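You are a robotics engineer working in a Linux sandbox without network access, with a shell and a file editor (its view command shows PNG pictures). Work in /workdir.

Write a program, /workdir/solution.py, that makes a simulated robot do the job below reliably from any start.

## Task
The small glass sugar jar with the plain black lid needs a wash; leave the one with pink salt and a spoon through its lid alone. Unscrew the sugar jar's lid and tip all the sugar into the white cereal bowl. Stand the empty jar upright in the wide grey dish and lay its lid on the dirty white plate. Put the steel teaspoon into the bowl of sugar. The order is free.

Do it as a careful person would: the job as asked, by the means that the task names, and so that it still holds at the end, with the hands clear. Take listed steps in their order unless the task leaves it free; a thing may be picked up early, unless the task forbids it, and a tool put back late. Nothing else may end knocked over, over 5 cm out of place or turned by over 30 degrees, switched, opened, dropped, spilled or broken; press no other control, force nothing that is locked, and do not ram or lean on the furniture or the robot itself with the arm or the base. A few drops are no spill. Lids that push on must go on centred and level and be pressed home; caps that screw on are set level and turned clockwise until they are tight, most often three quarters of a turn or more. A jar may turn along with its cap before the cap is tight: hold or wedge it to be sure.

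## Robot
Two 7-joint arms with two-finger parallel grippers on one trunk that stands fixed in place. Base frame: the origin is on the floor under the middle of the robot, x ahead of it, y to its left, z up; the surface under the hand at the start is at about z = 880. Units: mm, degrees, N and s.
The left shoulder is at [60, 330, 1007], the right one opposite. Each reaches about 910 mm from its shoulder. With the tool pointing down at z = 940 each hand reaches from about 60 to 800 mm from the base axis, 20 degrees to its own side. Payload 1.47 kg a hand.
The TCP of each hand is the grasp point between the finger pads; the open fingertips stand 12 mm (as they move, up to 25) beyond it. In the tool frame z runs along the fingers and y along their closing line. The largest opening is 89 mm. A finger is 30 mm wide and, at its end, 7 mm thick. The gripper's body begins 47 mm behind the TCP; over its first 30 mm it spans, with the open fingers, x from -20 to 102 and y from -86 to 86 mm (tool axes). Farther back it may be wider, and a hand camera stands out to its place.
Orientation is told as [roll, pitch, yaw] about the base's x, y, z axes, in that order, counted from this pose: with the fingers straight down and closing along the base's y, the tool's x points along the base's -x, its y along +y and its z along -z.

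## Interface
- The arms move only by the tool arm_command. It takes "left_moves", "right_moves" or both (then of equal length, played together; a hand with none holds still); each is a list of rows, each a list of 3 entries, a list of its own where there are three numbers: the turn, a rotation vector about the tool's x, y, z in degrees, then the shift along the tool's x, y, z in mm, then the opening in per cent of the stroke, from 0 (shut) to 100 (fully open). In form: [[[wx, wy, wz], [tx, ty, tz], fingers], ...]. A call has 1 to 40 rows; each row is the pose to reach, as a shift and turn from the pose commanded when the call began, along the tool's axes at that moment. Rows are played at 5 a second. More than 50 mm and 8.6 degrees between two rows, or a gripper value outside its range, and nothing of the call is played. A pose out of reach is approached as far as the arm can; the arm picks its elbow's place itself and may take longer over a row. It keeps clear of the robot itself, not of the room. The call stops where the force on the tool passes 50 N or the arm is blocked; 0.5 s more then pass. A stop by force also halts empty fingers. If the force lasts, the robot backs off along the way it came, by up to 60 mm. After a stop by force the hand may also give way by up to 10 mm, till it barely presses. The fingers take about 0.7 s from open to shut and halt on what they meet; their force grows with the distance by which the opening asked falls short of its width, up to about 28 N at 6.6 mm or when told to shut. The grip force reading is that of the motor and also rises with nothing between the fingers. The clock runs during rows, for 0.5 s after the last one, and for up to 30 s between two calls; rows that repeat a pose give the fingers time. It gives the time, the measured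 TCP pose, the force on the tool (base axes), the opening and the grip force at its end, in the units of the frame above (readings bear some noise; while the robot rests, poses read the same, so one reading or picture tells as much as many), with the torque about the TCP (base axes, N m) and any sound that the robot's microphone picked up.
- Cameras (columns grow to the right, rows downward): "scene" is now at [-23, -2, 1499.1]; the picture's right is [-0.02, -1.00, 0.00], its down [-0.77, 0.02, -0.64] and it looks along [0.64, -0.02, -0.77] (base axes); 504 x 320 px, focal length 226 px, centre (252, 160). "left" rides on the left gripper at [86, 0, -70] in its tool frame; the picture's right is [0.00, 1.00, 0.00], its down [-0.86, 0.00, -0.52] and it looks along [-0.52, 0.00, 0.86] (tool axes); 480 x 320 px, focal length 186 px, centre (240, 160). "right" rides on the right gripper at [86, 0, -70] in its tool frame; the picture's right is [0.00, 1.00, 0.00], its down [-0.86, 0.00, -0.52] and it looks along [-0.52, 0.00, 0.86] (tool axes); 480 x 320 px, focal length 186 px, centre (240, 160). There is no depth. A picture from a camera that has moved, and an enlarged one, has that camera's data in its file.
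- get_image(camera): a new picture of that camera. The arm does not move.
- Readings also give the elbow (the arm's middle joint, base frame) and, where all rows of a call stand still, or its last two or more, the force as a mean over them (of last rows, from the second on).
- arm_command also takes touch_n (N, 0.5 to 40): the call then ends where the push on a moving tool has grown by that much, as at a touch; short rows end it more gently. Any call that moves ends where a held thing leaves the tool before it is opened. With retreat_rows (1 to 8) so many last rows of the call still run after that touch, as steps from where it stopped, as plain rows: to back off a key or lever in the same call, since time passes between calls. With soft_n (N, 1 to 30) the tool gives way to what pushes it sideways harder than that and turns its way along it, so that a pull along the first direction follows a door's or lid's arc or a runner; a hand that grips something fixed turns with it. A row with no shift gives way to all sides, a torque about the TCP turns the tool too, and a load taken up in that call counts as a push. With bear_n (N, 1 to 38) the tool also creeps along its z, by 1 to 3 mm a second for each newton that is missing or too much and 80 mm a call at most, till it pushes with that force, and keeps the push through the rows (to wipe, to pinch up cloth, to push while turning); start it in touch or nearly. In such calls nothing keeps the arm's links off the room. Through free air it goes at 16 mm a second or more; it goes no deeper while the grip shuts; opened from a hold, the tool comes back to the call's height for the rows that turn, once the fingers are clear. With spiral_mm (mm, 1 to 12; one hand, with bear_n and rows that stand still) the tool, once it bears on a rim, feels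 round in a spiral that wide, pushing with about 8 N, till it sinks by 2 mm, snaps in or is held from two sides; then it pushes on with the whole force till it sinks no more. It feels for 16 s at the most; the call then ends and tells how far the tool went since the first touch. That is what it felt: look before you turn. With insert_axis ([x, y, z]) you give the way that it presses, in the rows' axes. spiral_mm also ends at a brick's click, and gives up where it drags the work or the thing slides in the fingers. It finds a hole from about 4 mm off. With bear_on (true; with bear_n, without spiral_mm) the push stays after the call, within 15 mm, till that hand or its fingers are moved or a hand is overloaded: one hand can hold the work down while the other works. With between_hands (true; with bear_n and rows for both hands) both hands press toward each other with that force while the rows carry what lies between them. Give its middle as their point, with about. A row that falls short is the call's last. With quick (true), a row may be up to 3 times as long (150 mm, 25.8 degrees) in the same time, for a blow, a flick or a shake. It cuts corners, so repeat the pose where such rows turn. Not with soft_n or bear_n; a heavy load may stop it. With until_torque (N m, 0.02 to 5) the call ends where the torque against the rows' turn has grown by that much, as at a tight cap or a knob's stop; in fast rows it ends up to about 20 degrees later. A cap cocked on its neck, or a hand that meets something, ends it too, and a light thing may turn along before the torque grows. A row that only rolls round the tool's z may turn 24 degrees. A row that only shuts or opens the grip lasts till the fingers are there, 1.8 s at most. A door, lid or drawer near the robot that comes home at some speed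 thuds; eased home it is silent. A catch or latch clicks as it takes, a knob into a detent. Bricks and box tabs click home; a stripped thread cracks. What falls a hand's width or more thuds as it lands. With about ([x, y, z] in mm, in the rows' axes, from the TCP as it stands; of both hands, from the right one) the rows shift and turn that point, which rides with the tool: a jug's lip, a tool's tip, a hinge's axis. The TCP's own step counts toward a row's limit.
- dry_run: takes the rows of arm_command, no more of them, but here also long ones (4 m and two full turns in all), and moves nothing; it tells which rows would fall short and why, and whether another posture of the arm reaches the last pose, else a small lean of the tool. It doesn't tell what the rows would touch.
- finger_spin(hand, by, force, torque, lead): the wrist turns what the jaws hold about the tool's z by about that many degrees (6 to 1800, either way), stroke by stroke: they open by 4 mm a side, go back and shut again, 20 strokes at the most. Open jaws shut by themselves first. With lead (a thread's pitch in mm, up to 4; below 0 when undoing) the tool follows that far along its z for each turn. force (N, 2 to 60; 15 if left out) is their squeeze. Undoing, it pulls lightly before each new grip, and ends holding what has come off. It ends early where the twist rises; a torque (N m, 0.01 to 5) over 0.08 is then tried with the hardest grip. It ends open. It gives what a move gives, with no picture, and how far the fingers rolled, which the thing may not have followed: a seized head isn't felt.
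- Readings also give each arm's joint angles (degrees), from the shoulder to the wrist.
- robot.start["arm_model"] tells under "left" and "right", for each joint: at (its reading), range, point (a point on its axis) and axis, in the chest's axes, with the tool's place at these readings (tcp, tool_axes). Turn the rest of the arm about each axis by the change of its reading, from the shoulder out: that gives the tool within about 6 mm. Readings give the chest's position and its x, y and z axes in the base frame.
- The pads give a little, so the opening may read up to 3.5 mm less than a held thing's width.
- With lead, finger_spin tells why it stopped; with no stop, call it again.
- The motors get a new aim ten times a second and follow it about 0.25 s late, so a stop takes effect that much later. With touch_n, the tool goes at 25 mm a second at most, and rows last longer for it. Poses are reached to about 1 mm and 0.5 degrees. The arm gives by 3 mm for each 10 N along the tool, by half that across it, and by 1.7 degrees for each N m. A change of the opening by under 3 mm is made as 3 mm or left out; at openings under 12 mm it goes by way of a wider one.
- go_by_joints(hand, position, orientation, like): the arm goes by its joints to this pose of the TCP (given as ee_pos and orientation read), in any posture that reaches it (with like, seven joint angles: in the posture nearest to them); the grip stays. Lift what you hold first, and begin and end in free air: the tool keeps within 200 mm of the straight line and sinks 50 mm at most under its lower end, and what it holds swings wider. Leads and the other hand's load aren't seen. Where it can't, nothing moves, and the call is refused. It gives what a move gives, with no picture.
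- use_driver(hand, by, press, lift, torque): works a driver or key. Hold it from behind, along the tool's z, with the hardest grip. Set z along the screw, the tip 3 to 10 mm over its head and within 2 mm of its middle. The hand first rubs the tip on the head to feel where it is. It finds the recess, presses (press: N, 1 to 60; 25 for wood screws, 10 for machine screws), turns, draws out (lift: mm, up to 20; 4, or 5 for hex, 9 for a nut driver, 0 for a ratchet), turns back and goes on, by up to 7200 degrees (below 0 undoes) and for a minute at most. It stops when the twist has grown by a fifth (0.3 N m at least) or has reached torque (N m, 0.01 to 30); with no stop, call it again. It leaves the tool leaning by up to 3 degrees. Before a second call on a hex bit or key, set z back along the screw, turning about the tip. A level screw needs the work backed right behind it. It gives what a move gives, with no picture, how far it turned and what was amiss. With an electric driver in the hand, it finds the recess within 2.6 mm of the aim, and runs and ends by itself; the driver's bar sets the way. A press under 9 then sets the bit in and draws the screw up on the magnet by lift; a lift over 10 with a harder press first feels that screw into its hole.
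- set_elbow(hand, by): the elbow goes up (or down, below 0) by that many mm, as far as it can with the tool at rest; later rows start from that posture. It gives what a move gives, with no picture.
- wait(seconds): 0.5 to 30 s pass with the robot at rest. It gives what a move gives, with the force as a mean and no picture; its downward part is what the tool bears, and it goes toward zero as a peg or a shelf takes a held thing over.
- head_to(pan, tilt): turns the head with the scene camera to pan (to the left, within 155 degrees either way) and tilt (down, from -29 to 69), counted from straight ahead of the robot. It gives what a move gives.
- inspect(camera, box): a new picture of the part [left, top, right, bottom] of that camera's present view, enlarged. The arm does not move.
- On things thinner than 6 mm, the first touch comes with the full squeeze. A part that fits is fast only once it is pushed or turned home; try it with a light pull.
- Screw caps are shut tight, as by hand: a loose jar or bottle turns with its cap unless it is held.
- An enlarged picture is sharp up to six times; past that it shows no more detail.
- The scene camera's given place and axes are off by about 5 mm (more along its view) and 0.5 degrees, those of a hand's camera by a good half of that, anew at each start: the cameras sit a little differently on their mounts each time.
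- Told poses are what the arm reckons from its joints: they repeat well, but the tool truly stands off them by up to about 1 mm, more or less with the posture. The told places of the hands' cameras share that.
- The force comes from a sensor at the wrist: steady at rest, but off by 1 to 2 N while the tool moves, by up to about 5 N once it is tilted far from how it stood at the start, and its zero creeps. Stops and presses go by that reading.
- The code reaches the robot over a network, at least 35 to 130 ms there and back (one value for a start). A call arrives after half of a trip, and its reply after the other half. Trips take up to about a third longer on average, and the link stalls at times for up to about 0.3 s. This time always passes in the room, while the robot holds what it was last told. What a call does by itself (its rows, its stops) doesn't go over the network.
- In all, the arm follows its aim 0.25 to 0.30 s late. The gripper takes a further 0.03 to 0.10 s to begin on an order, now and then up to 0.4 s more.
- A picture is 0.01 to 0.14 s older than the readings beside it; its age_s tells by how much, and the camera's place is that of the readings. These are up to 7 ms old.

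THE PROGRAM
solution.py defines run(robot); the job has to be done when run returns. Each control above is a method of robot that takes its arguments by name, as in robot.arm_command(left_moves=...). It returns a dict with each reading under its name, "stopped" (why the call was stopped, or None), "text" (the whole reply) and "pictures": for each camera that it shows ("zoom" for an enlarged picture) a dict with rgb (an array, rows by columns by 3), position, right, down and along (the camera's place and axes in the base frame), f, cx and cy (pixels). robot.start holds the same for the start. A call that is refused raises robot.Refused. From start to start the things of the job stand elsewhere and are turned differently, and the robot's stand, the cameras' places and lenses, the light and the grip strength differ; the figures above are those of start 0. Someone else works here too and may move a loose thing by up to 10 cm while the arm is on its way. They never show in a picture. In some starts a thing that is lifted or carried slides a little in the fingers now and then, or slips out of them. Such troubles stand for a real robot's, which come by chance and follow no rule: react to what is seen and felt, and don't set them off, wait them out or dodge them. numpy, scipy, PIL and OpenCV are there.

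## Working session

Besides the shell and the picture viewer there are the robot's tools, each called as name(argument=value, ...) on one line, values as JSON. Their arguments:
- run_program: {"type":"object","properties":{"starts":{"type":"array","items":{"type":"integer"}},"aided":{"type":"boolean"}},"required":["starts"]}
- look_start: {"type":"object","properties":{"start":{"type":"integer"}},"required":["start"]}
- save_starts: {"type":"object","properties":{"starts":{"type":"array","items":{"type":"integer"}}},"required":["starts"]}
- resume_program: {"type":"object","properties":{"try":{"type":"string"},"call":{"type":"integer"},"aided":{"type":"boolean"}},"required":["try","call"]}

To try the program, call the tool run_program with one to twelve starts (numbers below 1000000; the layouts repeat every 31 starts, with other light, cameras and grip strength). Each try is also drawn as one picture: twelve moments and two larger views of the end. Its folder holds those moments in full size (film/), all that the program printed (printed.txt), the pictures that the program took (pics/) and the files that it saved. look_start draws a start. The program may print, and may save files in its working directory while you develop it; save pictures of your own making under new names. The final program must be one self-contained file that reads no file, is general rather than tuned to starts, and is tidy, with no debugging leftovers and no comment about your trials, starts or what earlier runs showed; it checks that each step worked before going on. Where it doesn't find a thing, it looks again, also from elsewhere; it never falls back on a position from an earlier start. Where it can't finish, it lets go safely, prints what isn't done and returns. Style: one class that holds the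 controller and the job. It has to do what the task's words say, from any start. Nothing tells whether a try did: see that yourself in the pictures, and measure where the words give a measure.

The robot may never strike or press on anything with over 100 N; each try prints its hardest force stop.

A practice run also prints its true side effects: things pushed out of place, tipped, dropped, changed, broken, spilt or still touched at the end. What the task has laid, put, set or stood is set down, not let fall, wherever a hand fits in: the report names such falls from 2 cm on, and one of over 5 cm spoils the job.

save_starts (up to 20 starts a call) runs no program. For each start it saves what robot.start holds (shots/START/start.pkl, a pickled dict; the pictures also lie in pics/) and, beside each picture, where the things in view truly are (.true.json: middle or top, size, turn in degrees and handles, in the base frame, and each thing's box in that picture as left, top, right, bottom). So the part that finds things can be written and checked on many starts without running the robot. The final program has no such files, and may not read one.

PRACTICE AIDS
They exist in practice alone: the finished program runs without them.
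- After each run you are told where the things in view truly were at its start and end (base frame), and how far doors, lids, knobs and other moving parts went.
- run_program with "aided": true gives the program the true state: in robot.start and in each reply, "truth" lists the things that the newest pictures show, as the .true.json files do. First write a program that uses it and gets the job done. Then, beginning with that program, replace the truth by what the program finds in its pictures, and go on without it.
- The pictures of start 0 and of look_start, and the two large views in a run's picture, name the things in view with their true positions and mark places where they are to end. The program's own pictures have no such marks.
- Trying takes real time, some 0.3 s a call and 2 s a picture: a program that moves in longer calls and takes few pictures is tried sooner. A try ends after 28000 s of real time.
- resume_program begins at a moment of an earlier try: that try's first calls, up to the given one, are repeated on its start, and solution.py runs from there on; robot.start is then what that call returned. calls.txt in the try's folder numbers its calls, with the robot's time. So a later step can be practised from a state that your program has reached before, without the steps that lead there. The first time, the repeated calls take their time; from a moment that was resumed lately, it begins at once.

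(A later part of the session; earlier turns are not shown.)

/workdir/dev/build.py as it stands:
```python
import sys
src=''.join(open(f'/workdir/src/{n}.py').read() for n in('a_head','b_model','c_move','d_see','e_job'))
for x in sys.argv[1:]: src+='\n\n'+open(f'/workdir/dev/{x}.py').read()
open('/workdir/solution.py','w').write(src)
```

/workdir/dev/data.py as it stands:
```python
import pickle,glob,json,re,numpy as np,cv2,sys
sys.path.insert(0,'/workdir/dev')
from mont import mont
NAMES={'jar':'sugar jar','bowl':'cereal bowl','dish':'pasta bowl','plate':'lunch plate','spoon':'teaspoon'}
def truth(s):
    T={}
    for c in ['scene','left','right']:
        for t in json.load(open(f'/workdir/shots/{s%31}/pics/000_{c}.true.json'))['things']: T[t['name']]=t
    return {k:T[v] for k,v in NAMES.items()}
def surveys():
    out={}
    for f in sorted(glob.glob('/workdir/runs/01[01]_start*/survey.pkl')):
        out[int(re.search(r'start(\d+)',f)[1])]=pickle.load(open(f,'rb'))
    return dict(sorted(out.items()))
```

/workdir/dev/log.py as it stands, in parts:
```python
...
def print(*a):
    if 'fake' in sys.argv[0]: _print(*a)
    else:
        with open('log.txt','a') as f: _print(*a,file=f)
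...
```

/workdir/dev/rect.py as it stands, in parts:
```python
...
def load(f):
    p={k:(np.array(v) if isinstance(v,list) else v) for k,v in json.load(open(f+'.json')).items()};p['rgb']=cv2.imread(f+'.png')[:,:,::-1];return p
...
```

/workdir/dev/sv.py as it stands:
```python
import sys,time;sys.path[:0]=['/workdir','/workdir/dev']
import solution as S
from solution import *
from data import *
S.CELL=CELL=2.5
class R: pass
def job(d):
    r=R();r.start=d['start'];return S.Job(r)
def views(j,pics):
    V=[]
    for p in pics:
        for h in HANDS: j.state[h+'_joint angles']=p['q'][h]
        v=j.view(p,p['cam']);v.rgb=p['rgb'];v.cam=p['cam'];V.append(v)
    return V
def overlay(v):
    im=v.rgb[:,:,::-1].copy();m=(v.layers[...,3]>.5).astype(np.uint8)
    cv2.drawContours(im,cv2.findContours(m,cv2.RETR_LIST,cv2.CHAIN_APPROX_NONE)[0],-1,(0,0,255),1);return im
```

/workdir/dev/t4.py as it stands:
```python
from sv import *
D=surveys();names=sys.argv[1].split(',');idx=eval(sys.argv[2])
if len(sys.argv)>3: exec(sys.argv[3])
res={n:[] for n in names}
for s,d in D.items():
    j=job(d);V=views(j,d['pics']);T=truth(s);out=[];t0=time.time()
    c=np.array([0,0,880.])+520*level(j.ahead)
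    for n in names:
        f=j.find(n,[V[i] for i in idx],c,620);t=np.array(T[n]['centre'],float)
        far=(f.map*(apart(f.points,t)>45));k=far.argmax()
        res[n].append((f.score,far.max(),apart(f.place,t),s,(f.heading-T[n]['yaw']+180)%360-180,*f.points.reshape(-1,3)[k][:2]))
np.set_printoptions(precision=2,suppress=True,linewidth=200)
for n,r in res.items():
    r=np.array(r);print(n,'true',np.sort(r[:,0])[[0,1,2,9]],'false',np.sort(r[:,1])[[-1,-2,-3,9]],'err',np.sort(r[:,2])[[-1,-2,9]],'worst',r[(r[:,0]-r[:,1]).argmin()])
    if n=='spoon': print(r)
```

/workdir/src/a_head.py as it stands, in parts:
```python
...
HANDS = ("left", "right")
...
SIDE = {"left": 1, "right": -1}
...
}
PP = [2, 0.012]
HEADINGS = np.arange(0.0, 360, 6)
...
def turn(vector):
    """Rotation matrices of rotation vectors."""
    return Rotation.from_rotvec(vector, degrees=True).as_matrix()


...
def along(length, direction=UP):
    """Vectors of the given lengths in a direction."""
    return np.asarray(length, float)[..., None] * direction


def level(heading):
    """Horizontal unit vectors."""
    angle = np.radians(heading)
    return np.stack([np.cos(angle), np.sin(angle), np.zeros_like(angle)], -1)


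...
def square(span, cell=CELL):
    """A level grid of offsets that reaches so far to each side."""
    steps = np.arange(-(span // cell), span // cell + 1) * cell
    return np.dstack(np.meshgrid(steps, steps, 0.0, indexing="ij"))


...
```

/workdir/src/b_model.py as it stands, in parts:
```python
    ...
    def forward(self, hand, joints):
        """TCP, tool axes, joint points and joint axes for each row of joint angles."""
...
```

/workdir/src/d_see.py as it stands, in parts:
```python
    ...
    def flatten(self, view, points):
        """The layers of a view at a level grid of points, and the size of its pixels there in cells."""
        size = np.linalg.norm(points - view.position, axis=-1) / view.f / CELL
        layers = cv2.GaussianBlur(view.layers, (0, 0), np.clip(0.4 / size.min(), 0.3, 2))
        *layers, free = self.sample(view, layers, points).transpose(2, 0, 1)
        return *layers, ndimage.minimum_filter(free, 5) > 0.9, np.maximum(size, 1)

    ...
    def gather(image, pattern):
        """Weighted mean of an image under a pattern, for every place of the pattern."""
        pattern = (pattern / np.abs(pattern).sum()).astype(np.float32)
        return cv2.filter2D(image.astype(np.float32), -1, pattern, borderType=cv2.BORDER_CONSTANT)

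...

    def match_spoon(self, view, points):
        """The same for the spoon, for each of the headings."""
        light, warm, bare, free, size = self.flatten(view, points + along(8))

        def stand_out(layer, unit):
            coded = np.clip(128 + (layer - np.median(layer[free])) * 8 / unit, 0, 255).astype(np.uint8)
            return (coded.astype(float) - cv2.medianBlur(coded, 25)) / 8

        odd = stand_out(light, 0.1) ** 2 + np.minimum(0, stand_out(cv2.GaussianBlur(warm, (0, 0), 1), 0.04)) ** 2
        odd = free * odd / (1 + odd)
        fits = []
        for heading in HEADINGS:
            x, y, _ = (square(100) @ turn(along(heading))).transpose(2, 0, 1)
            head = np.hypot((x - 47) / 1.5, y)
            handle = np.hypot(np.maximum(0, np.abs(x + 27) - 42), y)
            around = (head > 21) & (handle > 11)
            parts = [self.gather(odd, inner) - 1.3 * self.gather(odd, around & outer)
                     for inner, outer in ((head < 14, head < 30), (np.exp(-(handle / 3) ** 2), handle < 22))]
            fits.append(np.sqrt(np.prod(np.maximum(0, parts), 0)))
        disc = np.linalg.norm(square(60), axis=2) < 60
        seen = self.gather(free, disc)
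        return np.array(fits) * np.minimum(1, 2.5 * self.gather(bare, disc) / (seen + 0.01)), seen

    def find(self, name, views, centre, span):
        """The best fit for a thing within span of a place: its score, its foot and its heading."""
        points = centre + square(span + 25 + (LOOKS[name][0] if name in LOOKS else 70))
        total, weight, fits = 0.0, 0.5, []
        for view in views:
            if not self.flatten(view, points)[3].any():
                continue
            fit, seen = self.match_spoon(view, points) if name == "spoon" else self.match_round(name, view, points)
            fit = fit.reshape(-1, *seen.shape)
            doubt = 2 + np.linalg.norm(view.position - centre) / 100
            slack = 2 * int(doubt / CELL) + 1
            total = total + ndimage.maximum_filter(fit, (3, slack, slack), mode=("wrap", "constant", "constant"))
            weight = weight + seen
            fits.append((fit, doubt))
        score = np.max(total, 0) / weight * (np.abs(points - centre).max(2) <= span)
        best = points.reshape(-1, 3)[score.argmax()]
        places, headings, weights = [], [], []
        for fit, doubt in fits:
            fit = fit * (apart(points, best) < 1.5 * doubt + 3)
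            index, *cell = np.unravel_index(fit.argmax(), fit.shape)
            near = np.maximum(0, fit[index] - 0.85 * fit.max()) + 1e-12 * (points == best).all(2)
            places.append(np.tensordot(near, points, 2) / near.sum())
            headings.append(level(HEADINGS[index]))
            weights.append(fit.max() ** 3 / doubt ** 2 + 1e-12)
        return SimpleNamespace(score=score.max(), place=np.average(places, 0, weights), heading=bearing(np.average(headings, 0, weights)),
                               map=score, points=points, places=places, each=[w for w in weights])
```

View /tmp/m.png

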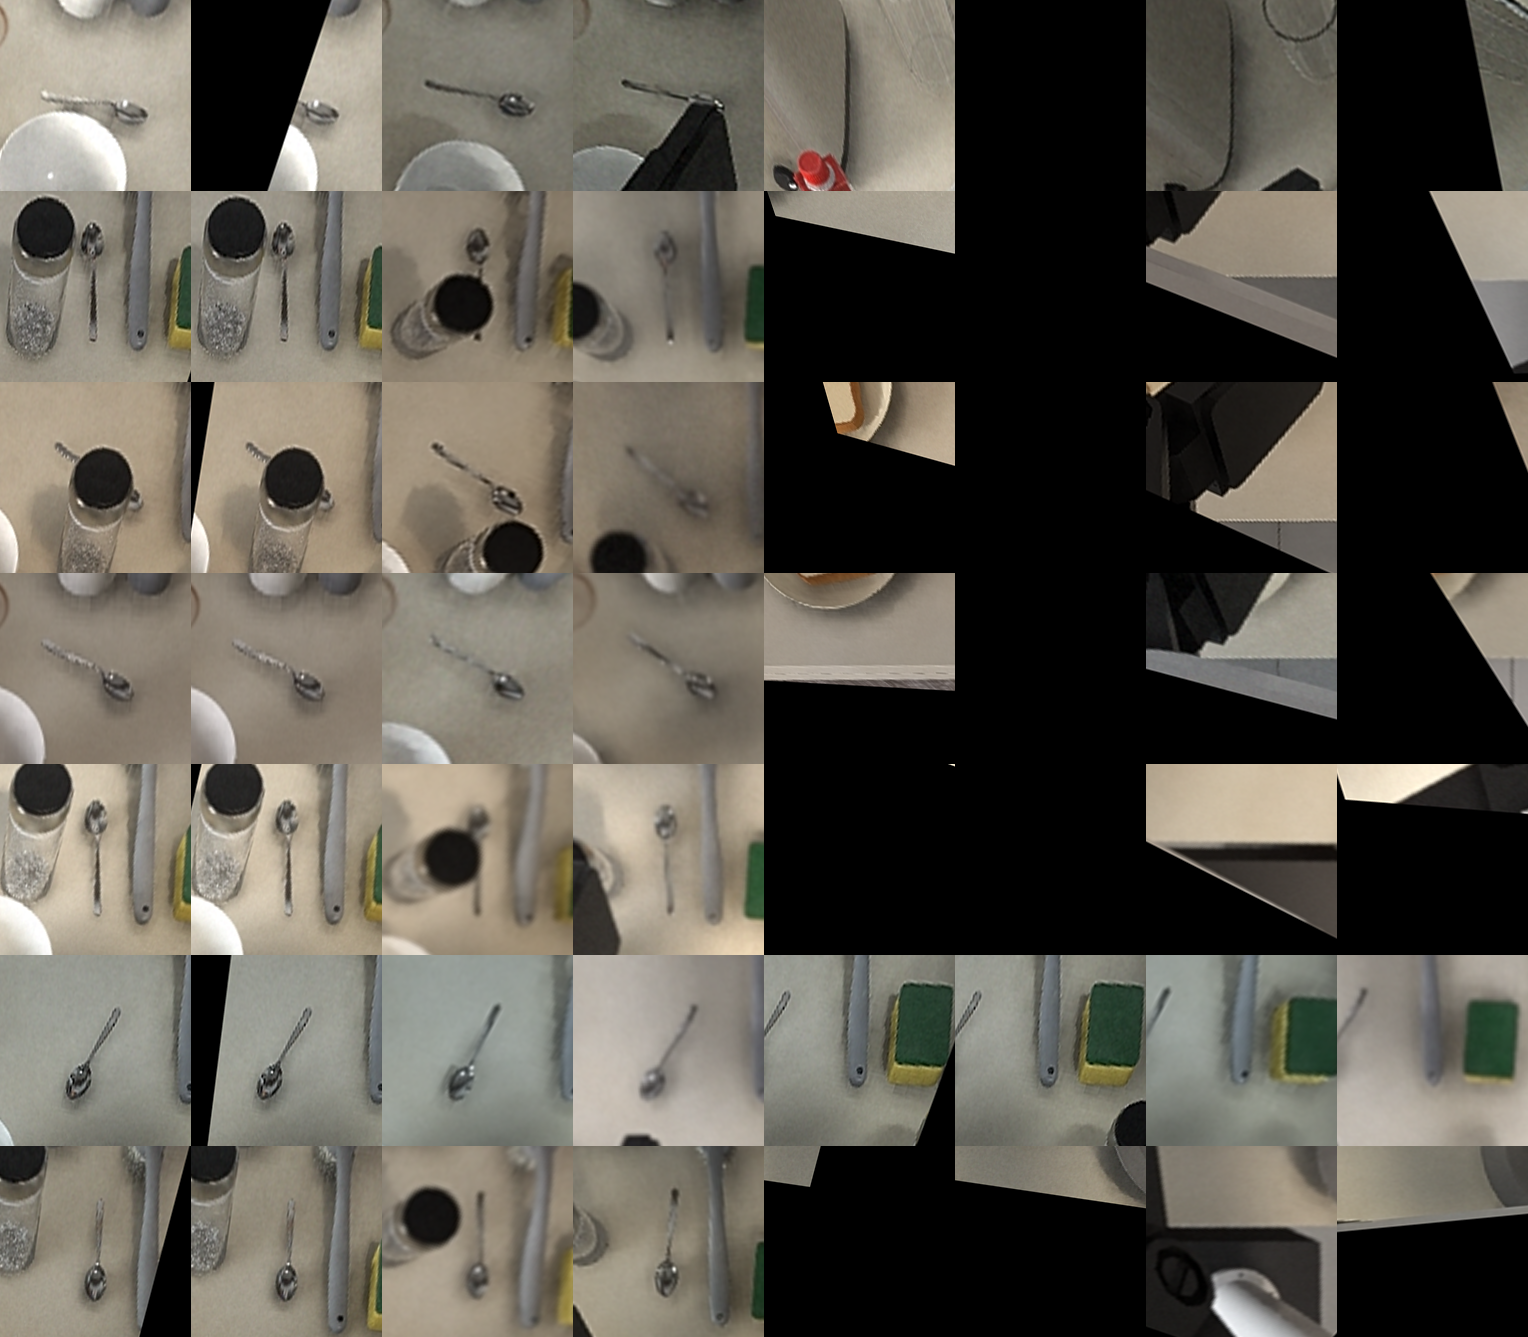

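```bash
cd /workdir && python - <<'E'
s=open('/workdir/src/d_see.py').read()
a=s.index('    def match_spoon');b=s.index('    def find')
s=s[:a]+'''    def match_spoon(self, view, points):
        """The same for the spoon, for each heading: its head and handle must stand out from a quiet ground."""
        light, warm, bare, free, _ = self.flatten(view, points + along(8))

        def stand_out(layer, unit):
            coded = np.clip(128 + free * (layer - np.median(layer[free])) * 8 / unit, 0, 255).astype(np.uint8)
            return (coded.astype(float) - cv2.medianBlur(coded, 25)) / 8

        odd = stand_out(light, PP[2]) ** 2 + np.minimum(0, stand_out(cv2.GaussianBlur(warm, (0, 0), 1), PP[3])) ** 2
        odd = free * odd / (1 + odd)
        restless = odd + 0.3 * ~free
        fits = []
        for heading in HEADINGS:
            x, y, _ = (square(100) @ turn(along(heading))).transpose(2, 0, 1)
            head = np.hypot((x - 47) / 1.5, y)
            handle = np.hypot(np.maximum(0, np.abs(x + 27) - 42), y)
            around = (head > PP[5]) & (handle > PP[6])
            parts = [self.gather(odd, inner) - PP[4] * self.gather(restless, around & outer)
                     for inner, outer in ((head < 14, head < 30), (np.exp(-(handle / 3) ** 2), handle < 20))]
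            fits.append(np.sqrt(np.prod(np.maximum(0, parts), 0)))
        disc = np.linalg.norm(square(60), axis=2) < 60
        seen = self.gather(free, disc)
        return np.array(fits) * np.minimum(seen, 2.5 * self.gather(bare, disc)), seen

'''+s[b:]
open('/workdir/src/d_see.py','w').write(s)
s=open('/workdir/src/a_head.py').read()
s=s.replace("PP = [2, 0.012]","PP = [2, 0.012, 0.1, 0.04, 1.5, 20, 8]")
open('/workdir/src/a_head.py','w').write(s)
s=open('/workdir/dev/t4.py').read()
s=s.replace("c,620)","c+(100*level(j.ahead) if n=='spoon' else 0),400 if n=='spoon' else 620)").replace("print(r)","print(np.c_[r[:,3],r[:,:2]].T)")
open('/workdir/dev/t4.py','w').write(s)
E
python dev/build.py; cd dev; export OMP_NUM_THREADS=1; (timeout 500 python t4.py spoon 4,5,6,7 & timeout 500 python t4.py spoon 4,5,6,7 "S.PP[2:4]=.15,.05" > /tmp/o2; wait; cat /tmp/o2)
```

```text
spoon true [0.27 0.31 0.34 0.55] false [0.31 0.3  0.29 0.24] err [13.94  9.07  2.94] worst [  0.34   0.31   1.14 117.     1.85 219.8  144.06]
[[ 93.    94.    95.    96.    97.    98.   101.   102.   104.   105.   106.   108.   112.   117.   119.   120.   121.   122.   123.  ]
 [  0.59   0.52   0.67   0.56   0.35   0.55   0.27   0.46   0.49   0.31   0.63   0.56   0.53   0.34   0.66   0.54   0.6    0.63   0.57]
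 [  0.29   0.25   0.27   0.3    0.17   0.29   0.21   0.17   0.24   0.19   0.25   0.2    0.28   0.31   0.28   0.23   0.22   0.22   0.22]]
spoon true [0.29 0.32 0.33 0.54] false [0.35 0.29 0.29 0.24] err [11.58  8.74  3.53] worst [  0.39   0.35   1.03 117.     0.29 219.8  144.06]
[[ 93.    94.    95.    96.    97.    98.   101.   102.   104.   105.   106.   108.   112.   117.   119.   120.   121.   122.   123.  ]
 [  0.58   0.51   0.67   0.55   0.33   0.54   0.29   0.42   0.46   0.32   0.59   0.54   0.54   0.39   0.67   0.51   0.62   0.6    0.58]
 [  0.25   0.29   0.25   0.27   0.2    0.25   0.19   0.19   0.22   0.22   0.22   0.21   0.26   0.35   0.29   0.22   0.24   0.24   0.23]]
```

```bash
cd /workdir/dev && python - <<'E'
from sv import *
D=surveys();j=job(D[93]);np.set_printoptions(precision=0,suppress=True,linewidth=200)
print('ahead',sorted(round(pickle.load(open(f'/workdir/shots/{s}/start.pkl','rb'))['head pan, tilt'][0]) for s in range(31)))
for h in HANDS:
  sg=SIDE[h]
  for base in ([-sg*45,-35,0,108],[-sg*55,-25,0,95],[-sg*60,-15,0,90]):
    q=np.array([base+[a,b,c] for a in range(-120,121,5) for b in range(40,135,5) for c in range(-60,61,5)],float)
    p,Rm,P,A=j.forward(h,q);cam=p+Rm@np.array([86,0,-70.]);ax=Rm@np.array([-.52,0,.86]);rt=Rm[:,:,1]
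    d=j.middle-cam;d/=np.linalg.norm(d,axis=1,keepdims=True);dn=Rm@np.array([-.86,0,-.52])
    e=(np.sum(d*rt,1))**2+(np.sum(d*dn,1)+.22)**2+rt[:,2]**2+10*(np.sum(d*ax,1)<0)+10*(dn[:,2]>0)
    k=e.argmin();print(h,q[k],'%.3f'%e[k],'tcp',p[k],'cam',cam[k],'wrist',P[k,5],'elbow',P[k,3],Rm[k][:,2]*100)
E
```

```text
ahead [-24, -24, -24, -23, -22, -20, -20, -18, -16, -16, -15, -14, -14, -14, -14, -13, -13, -12, -12, -12, -11, -11, -10, -9, -6, -4, -4, -3, -1, 2, 35]
left [-45. -35.   0. 108.  55. 105. -60.] 0.082 tcp [ 374.  345. 1313.] cam [ 392.  368. 1419.] wrist [ 187.  457. 1451.] elbow [ -28.  241. 1277.] [ 50. -62. -61.]
left [-55. -25.   0.  95.  60. 115. -60.] 0.105 tcp [ 373.  391. 1352.] cam [ 391.  420. 1458.] wrist [ 186.  509. 1485.] elbow [  16.  267. 1295.] [ 50. -65. -57.]
left [-60. -15.   0.  90.  65. 115. -60.] 0.181 tcp [ 401.  456. 1354.] cam [ 414.  499. 1455.] wrist [ 203.  577. 1467.] elbow [  47.  308. 1304.] [ 56. -68. -48.]
right [ 45. -35.   0. 108. -15.  75.  25.] 0.001 tcp [ 364. -107. 1290.] cam [ 392.  -96. 1396.] wrist [ 187. -203. 1451.] elbow [ -29. -418. 1277.] [ 54.  19. -82.]
right [ 55. -25.   0.  95. -25.  85.  45.] 0.001 tcp [ 363.  -73. 1314.] cam [ 394.  -71. 1421.] wrist [ 186. -151. 1485.] elbow [  16. -393. 1295.] [ 57.   8. -82.]
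right [ 60. -15.   0.  90. -30.  90.  60.] 0.002 tcp [ 374.  -33. 1280.] cam [ 408.  -34. 1386.] wrist [ 203.  -83. 1467.] elbow [  47. -352. 1304.] [ 55.  -6. -84.]
```

```bash
cd /workdir/dev && python - <<'E'
from sv import *
D=surveys();j=job(D[93]);np.set_printoptions(precision=0,suppress=True,linewidth=200);j.middle=np.array([530,-80,880.])
for h in HANDS:
  sg=SIDE[h]
  for base in ([-45,-35,0,108],[-55,-25,0,95],[-70,-15,0,90],[-60,-10,0,100]):
    q=np.array([base+[a,b,c] for a in range(-120,121,5) for b in range(40,135,5) for c in range(-150,151,5)],float)
    p,Rm,P,A=j.forward(h,q);cam=p+Rm@np.array([86,0,-70.]);ax=Rm@np.array([-.52,0,.86]);rt=Rm[:,:,1]
    d=j.middle-cam;d/=np.linalg.norm(d,axis=1,keepdims=True);dn=Rm@np.array([-.86,0,-.52])
    e=(np.sum(d*rt,1))**2+(np.sum(d*dn,1)+.15)**2+rt[:,2]**2+10*(np.sum(d*ax,1)<0)+10*(dn[:,2]>0)
    k=e.argmin();print(h,q[k],'%.3f'%e[k],'tcp',p[k],'cam',cam[k],'wrist',P[k,5],'elbow',P[k,3],Rm[k][:,2]*100)
E
```

```text
left [-45. -35.   0. 108.  65. 115. -85.] 0.001 tcp [ 350.  291. 1338.] cam [ 340.  308. 1447.] wrist [ 187.  457. 1451.] elbow [ -28.  241. 1277.] [ 37. -79. -49.]
left [-55. -25.   0.  95.  70. 125. -85.] 0.002 tcp [ 349.  339. 1379.] cam [ 337.  359. 1487.] wrist [ 186.  509. 1485.] elbow [  16.  267. 1295.] [ 38. -80. -46.]
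left [-70. -15.   0.  90.  70. 130. -90.] 0.022 tcp [ 342.  450. 1363.] cam [ 328.  474. 1470.] wrist [ 158.  598. 1467.] elbow [  51.  306. 1304.] [ 49. -77. -42.]
left [ -60.  -10.    0.  100.   65.  130. -105.] 0.001 tcp [ 368.  432. 1282.] cam [ 359.  470. 1386.] wrist [ 232.  627. 1382.] elbow [  60.  331. 1305.] [ 28. -90. -32.]
right [-45. -35.   0. 108.  55. 110. -85.] 0.000 tcp [ 358. -330. 1306.] cam [ 355. -331. 1417.] wrist [ 187. -457. 1451.] elbow [ -28. -242. 1277.] [ 42.  66. -62.]
right [-55. -25.   0.  95.  60. 120. -85.] 0.000 tcp [ 358. -376. 1347.] cam [ 355. -382. 1457.] wrist [ 186. -510. 1485.] elbow [  16. -268. 1295.] [ 43.  69. -58.]
right [-70. -15.   0.  90.  65. 130. -95.] 0.004 tcp [ 336. -458. 1344.] cam [ 324. -475. 1453.] wrist [ 158. -599. 1467.] elbow [  51. -306. 1304.] [ 47.  74. -48.]
right [ -60.  -10.    0.  100.   60.  125. -110.] 0.002 tcp [ 376. -452. 1259.] cam [ 363. -478. 1367.] wrist [ 232. -627. 1382.] elbow [  60. -331. 1305.] [ 33.  85. -41.]
```

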